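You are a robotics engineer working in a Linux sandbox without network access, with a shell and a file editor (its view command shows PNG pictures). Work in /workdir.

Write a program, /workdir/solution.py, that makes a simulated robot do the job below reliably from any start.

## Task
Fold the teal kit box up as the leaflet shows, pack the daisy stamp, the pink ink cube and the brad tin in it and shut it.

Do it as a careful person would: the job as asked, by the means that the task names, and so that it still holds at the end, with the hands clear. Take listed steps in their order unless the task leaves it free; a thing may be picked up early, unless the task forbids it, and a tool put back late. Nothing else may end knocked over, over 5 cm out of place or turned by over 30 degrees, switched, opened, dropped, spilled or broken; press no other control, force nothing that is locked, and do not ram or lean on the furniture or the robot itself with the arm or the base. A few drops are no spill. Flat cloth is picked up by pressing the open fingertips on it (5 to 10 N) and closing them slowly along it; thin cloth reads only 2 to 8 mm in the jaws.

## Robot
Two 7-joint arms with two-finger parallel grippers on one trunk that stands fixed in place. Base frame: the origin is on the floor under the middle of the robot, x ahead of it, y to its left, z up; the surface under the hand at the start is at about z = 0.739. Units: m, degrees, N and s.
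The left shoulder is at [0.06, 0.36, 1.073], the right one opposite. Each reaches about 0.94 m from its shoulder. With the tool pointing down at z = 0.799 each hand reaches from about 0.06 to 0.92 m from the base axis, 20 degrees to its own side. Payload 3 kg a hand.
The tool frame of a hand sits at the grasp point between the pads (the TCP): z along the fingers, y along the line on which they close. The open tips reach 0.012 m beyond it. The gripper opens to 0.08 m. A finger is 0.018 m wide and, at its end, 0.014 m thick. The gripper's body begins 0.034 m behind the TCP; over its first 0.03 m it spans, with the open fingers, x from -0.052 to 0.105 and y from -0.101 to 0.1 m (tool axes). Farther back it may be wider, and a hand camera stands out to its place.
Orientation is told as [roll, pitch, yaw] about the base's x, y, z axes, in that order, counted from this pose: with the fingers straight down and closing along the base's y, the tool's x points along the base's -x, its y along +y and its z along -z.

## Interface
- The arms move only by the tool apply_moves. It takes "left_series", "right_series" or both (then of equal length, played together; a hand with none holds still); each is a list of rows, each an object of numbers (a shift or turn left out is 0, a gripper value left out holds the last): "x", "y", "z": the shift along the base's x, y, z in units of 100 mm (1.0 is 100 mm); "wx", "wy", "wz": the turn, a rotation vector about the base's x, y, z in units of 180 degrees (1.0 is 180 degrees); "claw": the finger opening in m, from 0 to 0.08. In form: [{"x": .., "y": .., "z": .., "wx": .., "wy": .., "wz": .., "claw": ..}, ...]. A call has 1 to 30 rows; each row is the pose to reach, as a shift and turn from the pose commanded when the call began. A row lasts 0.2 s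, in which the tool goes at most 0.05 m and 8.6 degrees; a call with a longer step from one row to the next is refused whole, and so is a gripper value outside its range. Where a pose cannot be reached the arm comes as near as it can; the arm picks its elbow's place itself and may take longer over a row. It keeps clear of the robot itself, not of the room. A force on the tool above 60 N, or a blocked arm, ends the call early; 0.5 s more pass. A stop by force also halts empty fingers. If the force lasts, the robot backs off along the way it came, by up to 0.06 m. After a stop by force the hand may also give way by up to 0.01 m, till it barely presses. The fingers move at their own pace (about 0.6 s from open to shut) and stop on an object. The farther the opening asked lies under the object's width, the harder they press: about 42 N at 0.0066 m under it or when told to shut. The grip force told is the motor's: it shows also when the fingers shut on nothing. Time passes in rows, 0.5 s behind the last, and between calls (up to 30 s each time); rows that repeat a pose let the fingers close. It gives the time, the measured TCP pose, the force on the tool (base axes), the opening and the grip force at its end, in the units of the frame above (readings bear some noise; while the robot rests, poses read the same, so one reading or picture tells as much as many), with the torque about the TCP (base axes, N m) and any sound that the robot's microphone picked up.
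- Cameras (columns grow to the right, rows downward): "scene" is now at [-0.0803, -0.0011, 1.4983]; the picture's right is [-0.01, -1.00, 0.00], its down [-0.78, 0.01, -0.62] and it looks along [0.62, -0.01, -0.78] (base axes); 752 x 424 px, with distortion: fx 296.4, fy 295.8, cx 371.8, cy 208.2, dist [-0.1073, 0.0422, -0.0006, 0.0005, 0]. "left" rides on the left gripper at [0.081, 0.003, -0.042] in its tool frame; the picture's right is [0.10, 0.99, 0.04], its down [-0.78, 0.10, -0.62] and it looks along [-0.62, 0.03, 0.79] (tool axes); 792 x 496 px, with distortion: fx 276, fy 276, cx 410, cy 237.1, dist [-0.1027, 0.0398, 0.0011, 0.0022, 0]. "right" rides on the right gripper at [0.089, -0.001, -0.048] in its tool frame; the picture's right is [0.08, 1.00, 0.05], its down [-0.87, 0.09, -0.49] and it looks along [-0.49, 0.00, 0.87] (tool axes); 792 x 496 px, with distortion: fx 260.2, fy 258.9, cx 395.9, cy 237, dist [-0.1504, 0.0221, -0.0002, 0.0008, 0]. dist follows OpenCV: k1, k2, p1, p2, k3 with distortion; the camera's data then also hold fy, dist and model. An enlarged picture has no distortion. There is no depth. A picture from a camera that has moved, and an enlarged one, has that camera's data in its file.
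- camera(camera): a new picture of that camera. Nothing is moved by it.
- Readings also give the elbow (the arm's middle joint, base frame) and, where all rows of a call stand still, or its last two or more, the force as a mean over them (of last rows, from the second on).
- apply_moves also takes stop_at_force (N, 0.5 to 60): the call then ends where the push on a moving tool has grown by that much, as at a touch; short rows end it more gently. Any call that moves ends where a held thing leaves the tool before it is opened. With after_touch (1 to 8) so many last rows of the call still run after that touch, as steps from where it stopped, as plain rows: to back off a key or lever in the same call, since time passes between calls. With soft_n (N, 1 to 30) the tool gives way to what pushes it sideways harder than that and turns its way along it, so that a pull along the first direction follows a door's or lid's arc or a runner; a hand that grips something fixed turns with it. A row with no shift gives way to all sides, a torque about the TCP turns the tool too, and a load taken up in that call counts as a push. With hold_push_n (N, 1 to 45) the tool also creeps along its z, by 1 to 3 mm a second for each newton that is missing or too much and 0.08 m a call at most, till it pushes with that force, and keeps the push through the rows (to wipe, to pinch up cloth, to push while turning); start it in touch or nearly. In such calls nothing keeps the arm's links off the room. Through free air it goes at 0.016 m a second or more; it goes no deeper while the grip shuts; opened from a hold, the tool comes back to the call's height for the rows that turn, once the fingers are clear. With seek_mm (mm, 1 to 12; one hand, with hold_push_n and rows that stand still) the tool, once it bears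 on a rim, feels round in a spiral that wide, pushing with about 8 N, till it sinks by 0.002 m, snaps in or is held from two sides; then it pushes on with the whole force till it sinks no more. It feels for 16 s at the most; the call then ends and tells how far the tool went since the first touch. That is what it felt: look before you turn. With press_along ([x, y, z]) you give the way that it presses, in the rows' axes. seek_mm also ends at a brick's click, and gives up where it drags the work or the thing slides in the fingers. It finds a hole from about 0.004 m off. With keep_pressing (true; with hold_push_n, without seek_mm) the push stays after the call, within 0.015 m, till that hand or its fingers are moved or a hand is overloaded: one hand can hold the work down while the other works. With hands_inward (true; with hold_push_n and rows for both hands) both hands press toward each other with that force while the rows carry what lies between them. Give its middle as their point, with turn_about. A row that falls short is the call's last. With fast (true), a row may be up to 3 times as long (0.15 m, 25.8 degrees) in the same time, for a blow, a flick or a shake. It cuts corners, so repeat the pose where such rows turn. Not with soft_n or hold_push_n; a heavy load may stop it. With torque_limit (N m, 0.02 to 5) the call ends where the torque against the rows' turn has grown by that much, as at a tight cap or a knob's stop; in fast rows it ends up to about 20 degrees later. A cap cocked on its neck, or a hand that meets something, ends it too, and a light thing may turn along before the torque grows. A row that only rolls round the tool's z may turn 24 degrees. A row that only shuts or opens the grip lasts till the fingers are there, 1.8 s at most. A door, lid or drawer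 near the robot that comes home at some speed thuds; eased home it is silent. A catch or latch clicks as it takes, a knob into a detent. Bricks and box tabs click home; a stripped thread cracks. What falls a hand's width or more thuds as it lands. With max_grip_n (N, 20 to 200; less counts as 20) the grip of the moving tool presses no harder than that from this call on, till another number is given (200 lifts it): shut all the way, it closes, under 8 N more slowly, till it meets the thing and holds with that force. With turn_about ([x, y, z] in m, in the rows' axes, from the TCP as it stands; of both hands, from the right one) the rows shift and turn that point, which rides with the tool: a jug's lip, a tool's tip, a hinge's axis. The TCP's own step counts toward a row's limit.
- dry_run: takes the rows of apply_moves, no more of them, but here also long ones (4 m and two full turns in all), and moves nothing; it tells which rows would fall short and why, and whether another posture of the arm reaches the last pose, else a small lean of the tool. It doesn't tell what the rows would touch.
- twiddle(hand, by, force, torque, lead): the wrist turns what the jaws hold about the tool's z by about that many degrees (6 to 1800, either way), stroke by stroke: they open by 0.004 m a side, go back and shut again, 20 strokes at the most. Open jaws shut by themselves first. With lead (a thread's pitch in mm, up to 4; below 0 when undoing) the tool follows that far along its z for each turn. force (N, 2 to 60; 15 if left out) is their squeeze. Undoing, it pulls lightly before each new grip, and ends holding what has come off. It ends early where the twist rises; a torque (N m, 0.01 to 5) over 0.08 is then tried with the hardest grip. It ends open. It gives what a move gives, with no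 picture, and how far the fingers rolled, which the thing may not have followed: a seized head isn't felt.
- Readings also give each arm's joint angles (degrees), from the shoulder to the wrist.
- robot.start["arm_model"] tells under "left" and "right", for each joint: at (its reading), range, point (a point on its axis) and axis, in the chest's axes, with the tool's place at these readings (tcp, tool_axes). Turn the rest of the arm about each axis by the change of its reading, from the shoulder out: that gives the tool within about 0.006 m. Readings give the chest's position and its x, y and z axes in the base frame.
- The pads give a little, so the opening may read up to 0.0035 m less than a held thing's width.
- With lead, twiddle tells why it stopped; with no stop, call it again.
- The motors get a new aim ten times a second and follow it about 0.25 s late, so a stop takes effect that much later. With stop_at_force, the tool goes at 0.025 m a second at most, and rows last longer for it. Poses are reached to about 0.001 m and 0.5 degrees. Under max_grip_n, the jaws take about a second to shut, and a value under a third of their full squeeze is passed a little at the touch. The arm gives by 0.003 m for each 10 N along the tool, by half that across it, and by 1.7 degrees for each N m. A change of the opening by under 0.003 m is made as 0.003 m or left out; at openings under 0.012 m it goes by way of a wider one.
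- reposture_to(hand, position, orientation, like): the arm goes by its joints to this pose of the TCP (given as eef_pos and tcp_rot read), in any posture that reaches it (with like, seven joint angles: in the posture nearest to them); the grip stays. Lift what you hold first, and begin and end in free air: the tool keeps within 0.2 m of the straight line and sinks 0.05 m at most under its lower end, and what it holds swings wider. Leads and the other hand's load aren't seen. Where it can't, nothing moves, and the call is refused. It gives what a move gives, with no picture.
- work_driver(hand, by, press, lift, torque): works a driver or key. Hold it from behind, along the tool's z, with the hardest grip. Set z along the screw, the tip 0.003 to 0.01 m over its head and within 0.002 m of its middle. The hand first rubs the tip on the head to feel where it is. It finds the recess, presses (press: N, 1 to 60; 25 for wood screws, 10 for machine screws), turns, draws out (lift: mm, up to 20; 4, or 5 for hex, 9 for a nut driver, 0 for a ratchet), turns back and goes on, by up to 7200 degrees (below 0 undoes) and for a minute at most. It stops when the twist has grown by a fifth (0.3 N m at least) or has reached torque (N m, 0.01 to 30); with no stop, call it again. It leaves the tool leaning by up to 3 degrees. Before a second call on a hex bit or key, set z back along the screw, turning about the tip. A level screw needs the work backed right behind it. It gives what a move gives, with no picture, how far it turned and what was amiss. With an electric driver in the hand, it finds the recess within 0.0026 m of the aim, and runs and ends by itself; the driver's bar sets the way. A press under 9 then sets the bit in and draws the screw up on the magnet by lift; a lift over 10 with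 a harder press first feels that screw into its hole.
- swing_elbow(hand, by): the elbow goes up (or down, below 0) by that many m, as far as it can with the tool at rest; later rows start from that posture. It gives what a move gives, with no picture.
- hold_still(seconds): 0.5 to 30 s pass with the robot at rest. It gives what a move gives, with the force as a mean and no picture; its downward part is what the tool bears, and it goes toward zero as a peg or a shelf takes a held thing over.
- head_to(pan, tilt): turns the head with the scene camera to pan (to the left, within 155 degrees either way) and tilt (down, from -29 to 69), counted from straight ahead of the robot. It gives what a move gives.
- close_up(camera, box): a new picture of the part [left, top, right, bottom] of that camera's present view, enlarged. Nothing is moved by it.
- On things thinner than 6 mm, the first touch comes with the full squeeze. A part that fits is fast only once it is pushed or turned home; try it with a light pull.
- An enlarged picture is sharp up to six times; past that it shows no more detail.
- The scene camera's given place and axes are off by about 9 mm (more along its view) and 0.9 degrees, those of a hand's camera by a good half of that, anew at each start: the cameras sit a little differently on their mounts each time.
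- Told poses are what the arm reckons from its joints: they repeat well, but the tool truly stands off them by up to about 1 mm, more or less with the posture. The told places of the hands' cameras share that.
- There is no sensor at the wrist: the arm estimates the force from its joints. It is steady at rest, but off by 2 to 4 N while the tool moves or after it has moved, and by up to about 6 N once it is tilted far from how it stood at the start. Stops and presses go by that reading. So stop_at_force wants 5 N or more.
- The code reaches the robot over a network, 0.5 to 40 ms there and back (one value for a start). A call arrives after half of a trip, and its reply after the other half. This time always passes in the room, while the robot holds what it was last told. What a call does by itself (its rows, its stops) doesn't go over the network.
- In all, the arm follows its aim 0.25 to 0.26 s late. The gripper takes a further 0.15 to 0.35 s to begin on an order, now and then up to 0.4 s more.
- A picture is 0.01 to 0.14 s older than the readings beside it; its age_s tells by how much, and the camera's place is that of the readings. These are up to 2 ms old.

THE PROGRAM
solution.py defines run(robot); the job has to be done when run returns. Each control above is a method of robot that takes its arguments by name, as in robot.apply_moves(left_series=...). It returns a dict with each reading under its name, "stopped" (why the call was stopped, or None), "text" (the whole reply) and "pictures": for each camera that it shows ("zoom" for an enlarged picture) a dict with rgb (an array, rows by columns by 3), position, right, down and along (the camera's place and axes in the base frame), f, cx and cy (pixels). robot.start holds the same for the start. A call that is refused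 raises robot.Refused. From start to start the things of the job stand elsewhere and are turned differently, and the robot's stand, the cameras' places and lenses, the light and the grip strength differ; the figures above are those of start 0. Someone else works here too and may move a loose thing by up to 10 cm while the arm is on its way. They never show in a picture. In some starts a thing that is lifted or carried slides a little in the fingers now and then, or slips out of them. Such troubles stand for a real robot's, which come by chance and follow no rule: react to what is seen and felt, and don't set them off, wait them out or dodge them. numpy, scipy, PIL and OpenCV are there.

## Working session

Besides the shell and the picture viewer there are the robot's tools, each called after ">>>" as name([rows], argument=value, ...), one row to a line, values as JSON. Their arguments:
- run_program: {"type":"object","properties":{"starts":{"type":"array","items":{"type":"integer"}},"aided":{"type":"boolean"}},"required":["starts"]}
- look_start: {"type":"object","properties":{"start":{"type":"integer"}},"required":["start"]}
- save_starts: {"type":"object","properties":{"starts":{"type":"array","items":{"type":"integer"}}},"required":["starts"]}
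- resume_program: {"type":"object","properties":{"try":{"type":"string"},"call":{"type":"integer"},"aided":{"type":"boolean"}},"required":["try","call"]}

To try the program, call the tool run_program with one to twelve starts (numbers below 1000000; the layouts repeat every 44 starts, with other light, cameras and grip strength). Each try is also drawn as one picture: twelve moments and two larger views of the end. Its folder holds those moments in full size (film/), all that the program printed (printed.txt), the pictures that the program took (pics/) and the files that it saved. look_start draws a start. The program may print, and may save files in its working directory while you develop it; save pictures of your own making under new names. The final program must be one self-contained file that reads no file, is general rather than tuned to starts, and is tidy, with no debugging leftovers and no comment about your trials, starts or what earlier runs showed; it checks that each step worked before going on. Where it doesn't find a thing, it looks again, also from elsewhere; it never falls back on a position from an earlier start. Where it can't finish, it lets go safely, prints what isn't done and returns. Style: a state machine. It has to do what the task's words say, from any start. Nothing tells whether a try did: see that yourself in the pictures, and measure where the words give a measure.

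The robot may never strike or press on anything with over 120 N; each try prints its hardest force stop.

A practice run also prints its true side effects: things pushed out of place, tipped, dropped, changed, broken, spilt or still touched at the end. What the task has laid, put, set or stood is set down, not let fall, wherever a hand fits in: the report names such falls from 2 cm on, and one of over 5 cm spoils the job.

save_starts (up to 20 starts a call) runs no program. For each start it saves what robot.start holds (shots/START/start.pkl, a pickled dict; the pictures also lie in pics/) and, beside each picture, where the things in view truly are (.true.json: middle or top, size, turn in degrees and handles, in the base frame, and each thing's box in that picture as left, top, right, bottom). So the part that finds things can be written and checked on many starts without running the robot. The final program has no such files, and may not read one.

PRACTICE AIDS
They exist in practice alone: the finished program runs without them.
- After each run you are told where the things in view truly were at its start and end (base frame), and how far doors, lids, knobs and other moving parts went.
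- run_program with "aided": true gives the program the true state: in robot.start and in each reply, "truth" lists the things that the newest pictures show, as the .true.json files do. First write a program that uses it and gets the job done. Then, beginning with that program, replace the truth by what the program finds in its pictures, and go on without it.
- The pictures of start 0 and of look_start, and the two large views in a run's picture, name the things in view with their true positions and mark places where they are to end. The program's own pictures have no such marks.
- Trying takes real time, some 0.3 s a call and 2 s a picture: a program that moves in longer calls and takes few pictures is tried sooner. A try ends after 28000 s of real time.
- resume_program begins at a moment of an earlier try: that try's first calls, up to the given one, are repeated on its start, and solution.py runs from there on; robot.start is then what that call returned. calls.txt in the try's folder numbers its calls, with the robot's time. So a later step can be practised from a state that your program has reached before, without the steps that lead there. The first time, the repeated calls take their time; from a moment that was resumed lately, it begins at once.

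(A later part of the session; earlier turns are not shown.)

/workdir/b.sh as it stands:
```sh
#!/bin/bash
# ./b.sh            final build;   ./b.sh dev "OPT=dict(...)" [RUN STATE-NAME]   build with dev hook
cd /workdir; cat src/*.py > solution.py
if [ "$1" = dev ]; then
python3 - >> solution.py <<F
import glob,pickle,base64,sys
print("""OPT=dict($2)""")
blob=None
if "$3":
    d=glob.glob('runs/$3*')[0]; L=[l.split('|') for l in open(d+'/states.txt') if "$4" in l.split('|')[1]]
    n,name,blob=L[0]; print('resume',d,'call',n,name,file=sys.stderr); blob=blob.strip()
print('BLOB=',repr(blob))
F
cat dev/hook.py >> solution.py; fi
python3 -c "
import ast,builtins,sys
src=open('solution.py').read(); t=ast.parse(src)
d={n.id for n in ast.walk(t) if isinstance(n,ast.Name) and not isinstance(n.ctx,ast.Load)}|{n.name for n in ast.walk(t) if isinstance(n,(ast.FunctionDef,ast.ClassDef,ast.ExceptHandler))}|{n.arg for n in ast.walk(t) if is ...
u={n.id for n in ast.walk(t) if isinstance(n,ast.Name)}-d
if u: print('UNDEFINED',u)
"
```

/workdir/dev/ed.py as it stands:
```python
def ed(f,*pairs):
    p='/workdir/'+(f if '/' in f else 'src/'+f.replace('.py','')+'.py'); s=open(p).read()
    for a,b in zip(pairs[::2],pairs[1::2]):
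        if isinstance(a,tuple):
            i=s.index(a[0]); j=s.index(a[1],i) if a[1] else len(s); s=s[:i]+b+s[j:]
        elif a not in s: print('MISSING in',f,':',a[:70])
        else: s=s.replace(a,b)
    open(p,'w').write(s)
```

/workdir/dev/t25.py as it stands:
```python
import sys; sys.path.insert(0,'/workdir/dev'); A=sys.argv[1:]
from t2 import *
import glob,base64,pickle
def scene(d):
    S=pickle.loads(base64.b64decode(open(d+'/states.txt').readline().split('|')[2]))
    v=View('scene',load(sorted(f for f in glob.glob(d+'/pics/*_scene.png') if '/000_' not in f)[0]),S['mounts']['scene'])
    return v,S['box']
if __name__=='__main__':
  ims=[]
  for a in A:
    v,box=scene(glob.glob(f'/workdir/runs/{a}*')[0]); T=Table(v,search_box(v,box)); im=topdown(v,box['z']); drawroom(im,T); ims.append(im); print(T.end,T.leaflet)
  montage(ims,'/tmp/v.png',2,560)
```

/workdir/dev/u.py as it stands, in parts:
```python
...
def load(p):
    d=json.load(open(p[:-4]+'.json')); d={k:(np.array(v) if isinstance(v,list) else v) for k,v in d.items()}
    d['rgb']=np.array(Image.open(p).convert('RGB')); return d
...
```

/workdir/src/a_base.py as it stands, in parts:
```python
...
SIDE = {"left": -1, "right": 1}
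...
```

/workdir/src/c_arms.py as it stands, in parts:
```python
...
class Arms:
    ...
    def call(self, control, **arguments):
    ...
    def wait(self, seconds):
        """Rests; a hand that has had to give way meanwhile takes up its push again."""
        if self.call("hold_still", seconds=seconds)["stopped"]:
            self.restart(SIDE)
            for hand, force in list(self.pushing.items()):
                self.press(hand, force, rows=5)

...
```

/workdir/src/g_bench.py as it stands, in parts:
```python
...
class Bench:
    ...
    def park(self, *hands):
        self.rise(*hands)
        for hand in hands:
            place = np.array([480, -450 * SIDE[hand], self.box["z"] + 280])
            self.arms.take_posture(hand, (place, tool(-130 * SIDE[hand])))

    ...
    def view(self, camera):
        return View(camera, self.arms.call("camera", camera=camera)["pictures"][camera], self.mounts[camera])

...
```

View /tmp/v.png

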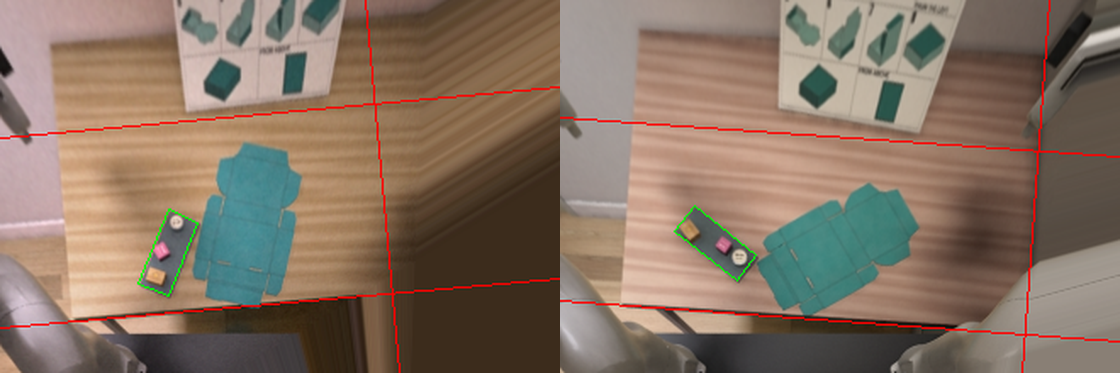

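```bash
cd /workdir; python3 - <<'F'
import glob,json,numpy as np,cv2
L=[]
for d in sorted(glob.glob('runs/0[56]*')):
    f=sorted(glob.glob(d+'/pics/*_scene.json'))
    if not f: continue
    j=json.load(open(f[0])); a=j['along']; L.append((np.degrees(np.arctan2(a[1],a[0])),-np.degrees(np.arcsin(a[2])),j['f'],j['cx'],*j['position']))
    if '602401' in d: print('602401',np.round(L[-1],2))
L=np.array(L); np.set_printoptions(precision=2,suppress=True); print(len(L)); print(np.percentile(L,[0,5,50,95,100],axis=0))
F
```

```text
602401 [ 3.206e+01  5.170e+01  3.486e+02  3.694e+02 -9.000e-02  4.000e-02
  1.500e+00]
119
[[-34.55  45.32 273.4  358.7   -0.11  -0.04   1.48]
 [-17.34  48.08 286.46 361.99  -0.09  -0.02   1.49]
 [ -3.57  53.24 343.6  377.1   -0.08  -0.01   1.5 ]
 [ 15.17  58.35 398.69 394.09  -0.08   0.02   1.5 ]
 [ 32.06  68.75 411.   398.6   -0.07   0.04   1.51]]
```

```bash
cd /workdir && cat > /tmp/e.py <<'F'
from ed import ed
ed('g_bench',
'''        self.park(*SIDE)
        self.overview = self.view("scene")
''','''        self.park(*SIDE)
        self.arms.call("head_to", pan=next(self.head_pans), tilt=HEAD_TILT)
        self.arms.wait(0.5)
        self.overview = self.view("scene")
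''',
'''            self.arms.call("head_to", pan=-10, tilt=50)
''','',
'''        self.table = self.overview = None
''','''        self.table = self.overview = None
        self.head_pans = itertools.cycle(HEAD_PANS)
''',
'''TRAVEL_HEIGHT = 215.0
''','''TRAVEL_HEIGHT = 215.0
HEAD_PANS, HEAD_TILT = (-10, -22, 2), 52
''')
F
cd dev && PYTHONPATH=. python3 /tmp/e.py && cd .. && ./b.sh; grep -nE "stamp|cube|tin " runs/065_start643246/log.txt | head -4 | cut -c1-110; n=$(grep -E "^[0-9]+ +(daisy|pink|brad)" runs/065_start643246/log.txt | head -1 | cut -d' ' -f1); grep -E "^($((n-2))|$((n-1))|$n) " runs/065_start643246/trace.txt | cut -c1-150; grep survey runs/065_start643246/log.txt | head -9 | cut -c1-60
```

```text
22:339   daisy stamp (561,105,755) 85.0 t0 rel (81,-345,-265)
23:339   pink ink cube (611,135,755) -67.0 t0 rel (131,-315,-265)
24:339   brad tin (663,236,754) 117.0 t0 rel (183,-214,-266)
34:#462 847s == pack the daisy stamp
337 raise_:1370 hold R(-0.6,96.6,142.9)F(-1,-1,2)g10 |    
338 tilt_t:1362  R(-0.4,-68.0,30.6)F(1,-2,1)g10 | RBE=86 LBE=87 BW=38 box(1,1,0)  
339 raise_:1373  R(27.3,-229.9,30.5)F(-1,0,1)g9 |  box(-6,-169,30)  
#47 survey (600,-232,203) err(0.4,-0.4,0.3)
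#67 survey (527,-154,-103) err(-0.2,-0.8,-0.3)
#85 survey (507,-135,-81) err(-0.2,-0.2,0.2)
#111 survey (509,-137,-81) err(0.0,-0.6,0.1) LS=-0/0
#141 survey (510,-139,-81) err(-1.1,-0.9,0.1) LS=78/80
#171 survey (511,-139,-81) err(-0.9,-0.7,0.1) RS=80/80
#208 survey (512,-138,-81) err(-0.3,-0.8,0.1) LS=79/79 LFE=8
#244 survey (514,-139,-81) err(-0.8,-0.5,0.0) RS=79/79 RFE=8
#264 survey (521,-181,-160) err(0.2,-1.1,-0.0)
```

```bash
cd /workdir && cat b.sh && ls src dev bak && ls runs | tail -40 && wc -l src/*.py solution.py
```

```text
#!/bin/bash
# ./b.sh            final build;   ./b.sh dev "OPT=dict(...)" [RUN STATE-NAME]   build with dev hook
cd /workdir; cat src/*.py > solution.py
if [ "$1" = dev ]; then
python3 - >> solution.py <<F
import glob,pickle,base64,sys
print("""OPT=dict($2)""")
blob=None
if "$3":
    d=glob.glob('runs/$3*')[0]; L=[l.split('|') for l in open(d+'/states.txt') if "$4" in l.split('|')[1]]
    n,name,blob=L[0]; print('resume',d,'call',n,name,file=sys.stderr); blob=blob.strip()
print('BLOB=',repr(blob))
F
cat dev/hook.py >> solution.py; fi
python3 -c "
import ast,builtins,sys
src=open('solution.py').read(); t=ast.parse(src)
d={n.id for n in ast.walk(t) if isinstance(n,ast.Name) and not isinstance(n.ctx,ast.Load)}|{n.name for n in ast.walk(t) if isinstance(n,(ast.FunctionDef,ast.ClassDef,ast.ExceptHandler))}|{n.arg for n in ast.walk(t) if isinstance(n,ast.arg)}|{(a.asname or a.name) for n in ast.walk(t) if isinstance(n,(ast.Import,ast.ImportFrom)) for a in n.names}|set(dir(builtins))
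u={n.id for n in ast.walk(t) if isinstance(n,ast.Name)}-d
if u: print('UNDEFINED',u)
"
bak:
solution062.py
src049
src050
src052
src053
src053pre
src054
src055
src056
src060
src061

dev:
box.py
c_arms_old.py
cl.py
e1.py
e2.py
e3.py
e4.py
e5.py
e6.py
ed.py
ends.py
hook.py
ik.py
ikf.py
lib.py
m.png
m.py
m041.py
mock.py
mock2.py
rooms.pkl
rooms40.pkl
steps.py
t1.py
t10.py
t11.py
t12.py
t13.py
t14.py
t15.py
t16.py
t17.py
t18.py
t19.py
t2.py
t20.py
t21.py
t22.py
t23.py
t24.py
t25.py
t3.py
t4.py
t5.py
t6.py
t7.py
t8.py
t9.py
u.py
x_goods.py
x_probe.py

src:
a_base.py
b_card.py
c_arms.py
d_vision.py
e_room.py
f_goods.py
g_bench.py
h_job.py
i_pack.py
j_run.py
060_start701505
060_start837675
060_start964370
061_start266382
061_start316943
061_start427308
061_start44378
061_start466634
061_start467173
061_start519757
061_start522530
061_start705347
061_start717336
061_start807011
061_start98284
062_start251076
062_start253871
062_start347726
062_start40
062_start41
062_start42
062_start43
062_start451193
062_start517313
062_start674471
062_start833834
062_start98332
064_start41
065_start251076
065_start321509
065_start41
065_start419229
065_start420857
065_start602401
065_start643246
065_start644206
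065_start665371
065_start745800
065_start766708
065_start799185
   104 src/a_base.py
    90 src/b_card.py
   257 src/c_arms.py
   234 src/d_vision.py
   140 src/e_room.py
    61 src/f_goods.py
   261 src/g_bench.py
   277 src/h_job.py
   122 src/i_pack.py
    72 src/j_run.py
  1618 solution.py
  3236 total
```

```bash
cd /workdir && ./b.sh && cat src/a_base.py src/b_card.py src/c_arms.py
```

```text
"""Folds the teal kit box, packs the stamp, the ink cube and the tin in it and shuts it.

Lengths are in mm, angles in degrees. A pose is a pair (position, rotation matrix). The box frame lies on
the table under the middle of the box's floor, with y toward the lid and z up.
"""
import contextlib
import itertools
from collections import Counter, namedtuple
from functools import partial

import cv2
import numpy as np
from scipy.optimize import least_squares
from scipy.spatial.distance import cdist
from scipy.spatial.transform import Rotation

SIDE = {"left": -1, "right": 1}
HAND = {-1: "left", 1: "right"}
UP = np.array([0.0, 0.0, 1.0])


class Setback(Exception):
    """A step did not go as planned; it may be tried again."""


class OutOfReach(Setback):
    """An arm stopped short of a pose without having touched anything."""


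# ---------------------------------------------------------------------------------------------- geometry

def sind(angle):
    return np.sin(np.radians(angle))


def cosd(angle):
    return np.cos(np.radians(angle))


def wrap(angle):
    return (angle + 180) % 360 - 180


def bearing(vector):
    return np.degrees(np.arctan2(vector[1], vector[0]))


def length(vectors):
    return np.linalg.norm(vectors, axis=-1)


def unit(vectors):
    return vectors / np.maximum(length(vectors), 1e-9)[..., None]


def dot(a, b):
    return (a * b).sum(-1)


def turn(vector):
    return Rotation.from_rotvec(np.radians(vector)).as_matrix()


def turn_vector(matrix):
    return np.degrees(Rotation.from_matrix(matrix).as_rotvec())


def rx(angle):
    return turn([angle, 0, 0])


def ry(angle):
    return turn([0, angle, 0])


def rz(angle):
    return turn([0, 0, angle])


def heading(angle):
    return np.array([cosd(angle), sind(angle), 0.0])


def flat(points):
    """Spots on the table as complex numbers."""
    return np.asarray(points)[..., :2] @ [1, 1j]


def inside_by(spots, borders):
    """How far the spots lie inside all the borders, each given by its outward bearing and its distance."""
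    return np.min([far - (spots * np.exp(-1j * np.radians(way))).real for way, far in borders], 0)


def around(corners, spacing):
    """Points along a closed polygon."""
    corners = np.asarray(corners, float)
    return np.concatenate([np.linspace(a, b, int(length(b - a) / spacing) + 1, endpoint=False)
                           for a, b in zip(corners, np.roll(corners, -1, 0))])


def mirrored(half):
    return half + [(-x, y) for x, y in half[::-1]]


# ---------------------------------------------------------------------------------------------- the card

Panel = namedtuple("Panel", "parent hinge axis outline cut")
HALF_CARD = 1.5
BACK_HINGE = np.array([0, 71.6, HALF_CARD])
WALL, LID = 48.9, 133.0
FRONT_Y, RIM = -68.3, 52.0


def cutting_pattern():
    """The panels as the blank lies flat; cut lists the edges that show the brown core of the card."""
    panels = {
        "floor": Panel(None, None, None, mirrored([(86.5, -71.6), (86.5, 71.6)]), ()),
        "front": Panel("floor", (0, -71.6), (-1, 0), mirrored([(86.4, -120.7), (86.4, -71.6)]), ()),
        "top": Panel("front", (0, -120.7), (-1, 0), mirrored([(84.4, -127.4), (84.4, -120.7)]), ()),
        "inner": Panel("top", (0, -127.4), (-1, 0), mirrored([(81.8, -175), (84.2, -127.4)]), ()),
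        "back": Panel("floor", (0, 71.6), (1, 0), mirrored([(86.4, 71.6), (86.4, 120.5)]), ()),
        "lid": Panel("back", (0, 120.5), (1, 0), mirrored([(82, 120.5), (82, 253.5)]), ()),
        "flap": Panel("lid", (0, 253.5), (1, 0), mirrored([(76.8, 253.5), (64.5, 293.3)]), (1,)),
    }
    wing = [(81.8, 127), (95.5, 132.2), (106, 142.7), (122.2, 171), (122.2, 229.8), (81.8, 247)]
    ear = [(89.8, 68.2), (133.2, 68.2), (133.2, 105), (122.4, 124.6), (89.8, 124.6)]
    side = [(86.5, -68.2), (135.5, -68.2), (135.5, 68.2), (86.5, 68.2)]
    tab = [(30, -175), (33.3, -178), (63.5, -178), (67, -175)]
    for hand, s in SIDE.items():
        panels[f"{hand} side"] = Panel("floor", (s * 86.5, 0), (0, -s), np.multiply(side, (s, 1)), (1,))
        panels[f"{hand} wing"] = Panel("lid", (s * 81.8, 0), (0, -s), np.multiply(wing, (s, 1)), (3,))
        panels[f"{hand} tab"] = Panel("inner", (0, -175), (-1, 0), np.multiply(tab, (s, 1)), ())
        for end, e in (("front", -1), ("back", 1)):
            panels[f"{hand} {end} ear"] = Panel(f"{hand} side", (0, e * 68.2), (e, 0), np.multiply(ear, (s, e)), (1,))
    return {name: panel._replace(outline=np.c_[panel.outline, np.zeros(len(panel.outline))])
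            for name, panel in panels.items()}


PANELS = cutting_pattern()
FRONT_EARS, BACK_EARS = ("left front ear", "right front ear"), ("left back ear", "right back ear")
REAR = ("back", "lid")


def flat_blank(x, y, z, yaw):
    """A state of the box: its place, whether the tray is tipped back onto the lid, and each crease's angle."""
    return {"x": x, "y": y, "z": z, "yaw": yaw, "tipped": False, **dict.fromkeys(PANELS, 0.0)}


def box_frame(box):
    return np.array([box["x"], box["y"], box["z"]]), rz(box["yaw"])


def compose(outer, inner):
    return outer[0] + outer[1] @ inner[0], outer[1] @ inner[1]


def pivot(point, matrix):
    """The motion that turns by the matrix about the point."""
    return point - matrix @ point, matrix


def panel_frames(box):
    floor = compose(box_frame(box), pivot(BACK_HINGE, rx(-box["back"] * box["tipped"])))
    frames = {"floor": compose(floor, (HALF_CARD * UP, np.eye(3)))}
    hinged = [(name, panel) for name, panel in PANELS.items() if panel.parent]
    bends = turn([np.append(panel.axis, 0) * box[name] for name, panel in hinged])
    for (name, panel), bend in zip(hinged, bends):
        frames[name] = compose(frames[panel.parent], pivot(np.append(panel.hinge, 0), bend))
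    return frames


def panel_corners(box):
    return [PANELS[name].outline @ axes.T + origin for name, (origin, axes) in panel_frames(box).items()]


def edge_normals(outline):
    normals = unit(np.cross(np.roll(outline, -1, 0) - outline, UP))
    return normals * np.sign(dot(normals, outline - outline.mean(0)))[:, None]


def first_hit(frames, eye, rays):
    """How far each unit ray from the eye goes before it meets a face of the card."""
    nearest = np.full(len(rays), np.inf)
    for name, (origin, axes) in frames.items():
        outline = PANELS[name].outline
        normals = edge_normals(outline)
        start, ways = (eye - origin) @ axes, rays @ axes
        for face in (-HALF_CARD, HALF_CARD):
            far = (face - start[2]) / (ways[:, 2] + 1e-12)
            inside = ((start + ways * far[:, None]) @ normals.T <= dot(normals, outline)).all(1)
            nearest = np.where(inside & (far > 0), np.minimum(nearest, far), nearest)
    return nearest


# ---------------------------------------------------------------------------------------------- the arms

FINGER, TIP = 14.0, 12.0
TOOL_AT_ZERO = np.diag([-1.0, 1.0, -1.0])
GIVE_PER_NEWTON = 0.33
NEAR_POSTURE = 80
ELBOW_ROOM = 270, 690  # The arms stay inside this border until the table's end has been seen.


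def tool(camera, lean=0.0):
    """Fingers down, the hand's camera toward the given bearing; a positive lean tips the hand toward it."""
    return rz(camera) @ ry(lean) @ np.diag([1.0, -1.0, -1.0])


def put(point, axes, on_tool=(0, 0, TIP)):
    """The pose that puts a point of the tool, by default the middle of the tips, at the given point."""
    return np.asarray(point, float) - axes @ np.asarray(on_tool, float), axes


def put_corner(point, axes, toward):
    """The same for the centre of that rounded corner of the tips, 4 mm in radius, which leads the given way."""
    return put(point, axes, (4.75 * np.sign(axes[:, 0] @ toward), 0, TIP - 4))


def put_back(point, axes, toward, gap=0.0):
    """The same for the outer edge of that fingertip which leads the given way."""
    return put(point, axes, (0, (gap / 2 + FINGER) * np.sign(axes[:, 1] @ toward), TIP))


def shifted(pose, shift):
    return pose[0] + shift, pose[1]


def between(a, b, share):
    return a[0] + (b[0] - a[0]) * share, turn(turn_vector(b[1] @ a[1].T) * share) @ a[1]


def signed_angle(a, b, axis):
    return np.degrees(np.arctan2(dot(np.cross(a, b), axis), dot(a, b)))


class Arms:
    """Moves the hands along poses in the base frame and keeps the latest readings."""

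    def __init__(self, robot):
        self.robot = robot
        self.reading = robot.start
        self.clicks = 0
        self.aim = {hand: self.pose(hand) for hand in SIDE}
        self.unsure, self.pushing, self.swept = set(), {}, {}
        self.wall, self.shyness, self.swing = ELBOW_ROOM, 0, 30
        model, chest = robot.start["arm_model"], np.array(robot.start["chest position"])
        self.shoulder = {hand: 1000 * (chest + model[hand]["point"][0]) for hand in SIDE}
        self.limits = {hand: np.array(model[hand]["range"]) for hand in SIDE}

    def call(self, control, **arguments):
        try:
            reply = getattr(self.robot, control)(**arguments)
        except self.robot.Refused as refusal:
            raise Setback(f"{control} was refused: {refusal}") from refusal
        if "left_eef_pos" in reply:
            self.reading = reply
        self.clicks += sum(line.count("click") for line in reply["text"].splitlines() if "heard" in line)
        if "other arm" in reply["text"] or "robot's body" in reply["text"]:
            self.swing = min(self.swing + 12, 54)
        if "blocked" in (reply["stopped"] or ""):
            self.shyness = min(self.shyness + 30, 60)
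        return reply

    def off_wall(self, points):
        return inside_by(flat(points), [self.wall]) - self.shyness

    def pose(self, hand):
        axes = Rotation.from_euler("xyz", self.reading[f"{hand}_tcp_rot"], degrees=True).as_matrix()
        return 1000 * np.array(self.reading[f"{hand}_eef_pos"]), axes @ TOOL_AT_ZERO

    def force(self, hand):
        return np.array(self.reading[f"{hand}_ft_force"])

    def gap(self, hand):
        return 1000 * self.reading[f"{hand}_finger_gap"]

    def wait(self, seconds):
        """Rests; a hand that has had to give way meanwhile takes up its push again."""
        if self.call("hold_still", seconds=seconds)["stopped"]:
            self.restart(SIDE)
            for hand, force in list(self.pushing.items()):
                self.press(hand, force, rows=5)

    def restart(self, hands):
        for hand in hands:
            self.aim[hand] = self.pose(hand)
            self.unsure.add(hand)

    def play(self, series, **options):
        """One call of rows. Returns why it ended early, if it did; the aims then restart from the readings."""
        reply = self.call("apply_moves", **{f"{hand}_series": rows for hand, rows in series.items()}, **options)
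        self.pushing = {hand: force for hand, force in self.pushing.items() if hand not in series}
        why = reply["stopped"] or ("a pose was out of reach" if "short by" in reply["text"] else None)
        if why:
            self.restart(SIDE if reply["stopped"] else series)
        return why

    def rows(self, paths, step, swing):
        """Cuts the paths into equally many rows of at most step mm and swing degrees."""
        count = max(map(len, paths.values()), default=0)
        paths = {hand: [self.aim[hand], *path, *path[-1:] * (count - len(path))] for hand, path in paths.items()}
        rows = {hand: [] for hand in paths}
        for i in range(count):
            legs = [path[i:i + 2] for path in paths.values()]
            parts = max(max(length(b[0] - a[0]) / step, length(turn_vector(b[1] @ a[1].T)) / swing) for a, b in legs)
            for hand, (a, b) in zip(paths, legs):
                rows[hand] += [between(a, b, share) for share in np.linspace(0, 1, int(parts) + 2)[1:]]
        return rows

    def row(self, hand, pose, gap):
        place, axes = self.aim[hand]
        values = np.r_[(pose[0] - place) / 100, turn_vector(pose[1] @ axes.T) / 180]
        row = dict(zip(("x", "y", "z", "wx", "wy", "wz"), values.tolist()))
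        return row if gap is None else {**row, "claw": gap / 1000}

    def move(self, paths, gaps=None, step=40, swing=8, guard=None):
        """Follows the paths. With a guard in newtons it tells whether a touch ended them; other stops raise."""
        paths = {hand: path if isinstance(path, list) else [path] for hand, path in paths.items()}
        for hand in self.unsure & set(paths):
            if length(self.force(hand)) < 6:
                self.aim[hand] = self.pose(hand)
                self.unsure.discard(hand)
        rows = self.rows(paths, step, swing)
        options = {"stop_at_force": guard} if guard else {}
        while any(rows.values()):
            why = self.play({hand: [self.row(hand, pose, (gaps or {}).get(hand)) for pose in poses[:30]]
                             for hand, poses in rows.items()}, **options)
            done = 30
            if why is None:
                self.aim.update({hand: poses[:30][-1] for hand, poses in rows.items()})
            elif "left the tool" in why:
                hand = max(rows, key=lambda h: length(rows[h][:30][-1][0] - rows[h][0][0]))
                done = int(np.argmin([length(pose[0] - self.aim[hand][0]) for pose in rows[hand][:30]]))
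            elif "reach" in why:
                raise OutOfReach(why)
            elif guard:
                return True
            else:
                raise Setback(why)
            rows = {hand: poses[done:] for hand, poses in rows.items()}
            if why:
                rows = self.rows(rows, step, swing)
        return False

    def lower(self, hand, pose):
        """Sinks slowly to the pose, or until it is stopped twice at one height. Returns how far it stays above."""
        for _ in range(6):
            before = self.pose(hand)[0][2]
            if not self.move({hand: pose}, step=2.5, guard=11) or self.pose(hand)[0][2] > before - 2:
                break
        return self.pose(hand)[0][2] - pose[0][2]

    def grip(self, hand, gap, force=200):
        for _ in range(2):
            if not self.play({hand: [{"claw": gap / 1000}] * 2}, max_grip_n=force):
                break

    def press(self, hand, force, gap=None, rows=3, keep=True):
        """Lets the hand sink until it bears down with the force."""
        row = {} if gap is None else {"claw": gap / 1000}
        why = self.play({hand: [row] * rows}, hold_push_n=force, keep_pressing=keep, press_along=[0, 0, -1])
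        if why and "left the tool" not in why:
            raise Setback(why)
        place = np.append(self.aim[hand][0][:2], self.pose(hand)[0][2] - GIVE_PER_NEWTON * force)
        self.aim[hand] = place, self.aim[hand][1]
        self.unsure.add(hand)
        if keep:
            self.pushing[hand] = force

    def postures(self, hand, pose):
        """Joint angles that reach the pose, their merits, and for each the middles of the wrist's housings.

        A good posture has room to the joints' limits, to the wall and to where the other arm is going to work.
        """
        s, (low, high), (place, axes) = SIDE[hand], self.limits[hand].T, pose
        roll, down = np.arange(low[6], high[6], 0.25), axes[:, 2]
        offset = np.outer(sind(s * roll), axes[:, 1]) - np.outer(cosd(roll), axes[:, 0])
        centre, hinge = place - 207 * down - 88 * offset, np.cross(offset, down)
        upper, fore = np.hypot(316, 82.5), np.hypot(384, 82.5)
        wrist, far = unit(centre - self.shoulder[hand]), length(centre - self.shoulder[hand])
        with np.errstate(invalid="ignore"):
            at_shoulder = np.arccos((upper**2 + far**2 - fore**2) / (2 * upper * far)) + np.arctan2(82.5, 316)
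            at_wrist = np.arccos((fore**2 + far**2 - upper**2) / (2 * fore * far)) + np.arctan2(82.5, 384)
            spread = np.arccos(np.cos(at_wrist) / np.hypot(wrist @ down, dot(wrist, offset)))
        found = []
        for branch, forward in itertools.product((1, -1), (1, -1)):
            bend = np.arctan2(wrist @ down, dot(wrist, offset)) + branch * spread
            forearm = np.cos(bend)[:, None] * offset + np.sin(bend)[:, None] * down
            elbow = unit(np.cross(wrist, forearm))
            arm = np.cos(at_shoulder)[:, None] * wrist + np.sin(at_shoulder)[:, None] * np.cross(wrist, elbow)
            pan, top = bearing(forward * arm.T), self.shoulder[hand] + 316 * arm
            bulges = [top, *(top - 82.5 * np.cross(arm, elbow) + k * elbow for k in (-65, 65))]
            found.append(np.c_[s * pan, forward * np.degrees(np.arccos(np.clip(arm[:, 2], -1, 1))),
                               s * signed_angle(np.c_[-sind(pan), cosd(pan), 0 * pan], elbow, arm),
                               np.degrees(at_shoulder + at_wrist),
                               s * signed_angle(elbow, hinge, forearm),
                               wrap(17 - np.degrees(bend)) + 73, roll,
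                               s * signed_angle(unit(np.cross(UP, wrist)), elbow, wrist) - (far - 580).clip(0) / 8,
                               self.off_wall(bulges).min(0) - 60,
                               centre, centre + 88 * offset, centre + 80 * s * hinge,
                               centre + 70 * s * hinge - 150 * forearm])
        found = np.concatenate(found)
        found = found[np.isfinite(found).all(1)]
        found = found[np.abs(found[:, 4]) < 120]
        if not len(found):
            return np.array([self.reading[f"{hand}_joint angles"]]), np.array([-np.inf]), np.zeros((1, 4, 3))
        joints, swing, off_wall, housings = found[:, :7], found[:, 7], found[:, 8], found[:, 9:].reshape(-1, 4, 3)
        room = np.c_[joints - low, high - joints, joints[:, 3] - 30].min(1)
        awkward = np.abs(swing - self.swing) + (75 - off_wall).clip(0) + 3 * (55 - off_wall).clip(0)
        if HAND[-s] in self.swept:
            off_arm = cdist(housings.reshape(-1, 3), self.swept[HAND[-s]]).reshape(len(found), -1).min(1)
            awkward += 1.5 * (135 - off_arm).clip(0, 70)
        return joints, np.minimum(room, 20) - 3 * (4 - room).clip(0) - awkward / 3, housings

    def best_posture(self, hand, poses, within=np.inf):
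        """That posture for the first pose which stays best along the others: its merit, joints and wrist's way."""
        choices, merit, housings = self.postures(hand, poses[0])
        merit -= (length(choices - self.reading[f"{hand}_joint angles"]) - within).clip(0)
        joints, ways = choices, [housings]
        for (a, b), share in itertools.product(zip(poses, poses[1:]), (1 / 3, 2 / 3, 1)):
            options, merits, housings = self.postures(hand, between(a, b, share))
            steps = cdist(joints, options)
            joints = options[steps.argmin(1)]
            ways.append(housings[steps.argmin(1)])
            merit = np.minimum(merit, merits[steps.argmin(1)] - (steps.min(1) - 60).clip(0))
        return merit.max(), choices[merit.argmax()], np.concatenate(ways, 1)[merit.argmax()]

    def reserve(self, hand, poses, within=np.inf):
        """Notes the room that the wrist needs for the poses, for the other arm to keep out of. Returns the joints."""
        _, joints, self.swept[hand] = self.best_posture(hand, poses, within)
        return joints

    def take_posture(self, hand, pose, work=(), within=np.inf):
        """Goes to the pose by the joints, turning them within a limit, to a posture that suits the work to come."""
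        like = self.reserve(hand, [pose, *work], within)
        angles = Rotation.from_matrix(pose[1] @ TOOL_AT_ZERO).as_euler("xyz", degrees=True)
        try:
            reply = self.call("reposture_to", hand=hand, position=(pose[0] / 1000).tolist(),
                              orientation=angles.tolist(), like=like.tolist())
        except Setback:
            if within <= NEAR_POSTURE:
                raise
            self.take_posture(hand, pose, work, NEAR_POSTURE)
            return
        self.unsure.discard(hand)
        self.pushing.pop(hand, None)
        self.aim[hand] = self.pose(hand) if reply["stopped"] else pose
        if reply["stopped"]:
            raise Setback(reply["stopped"])
```

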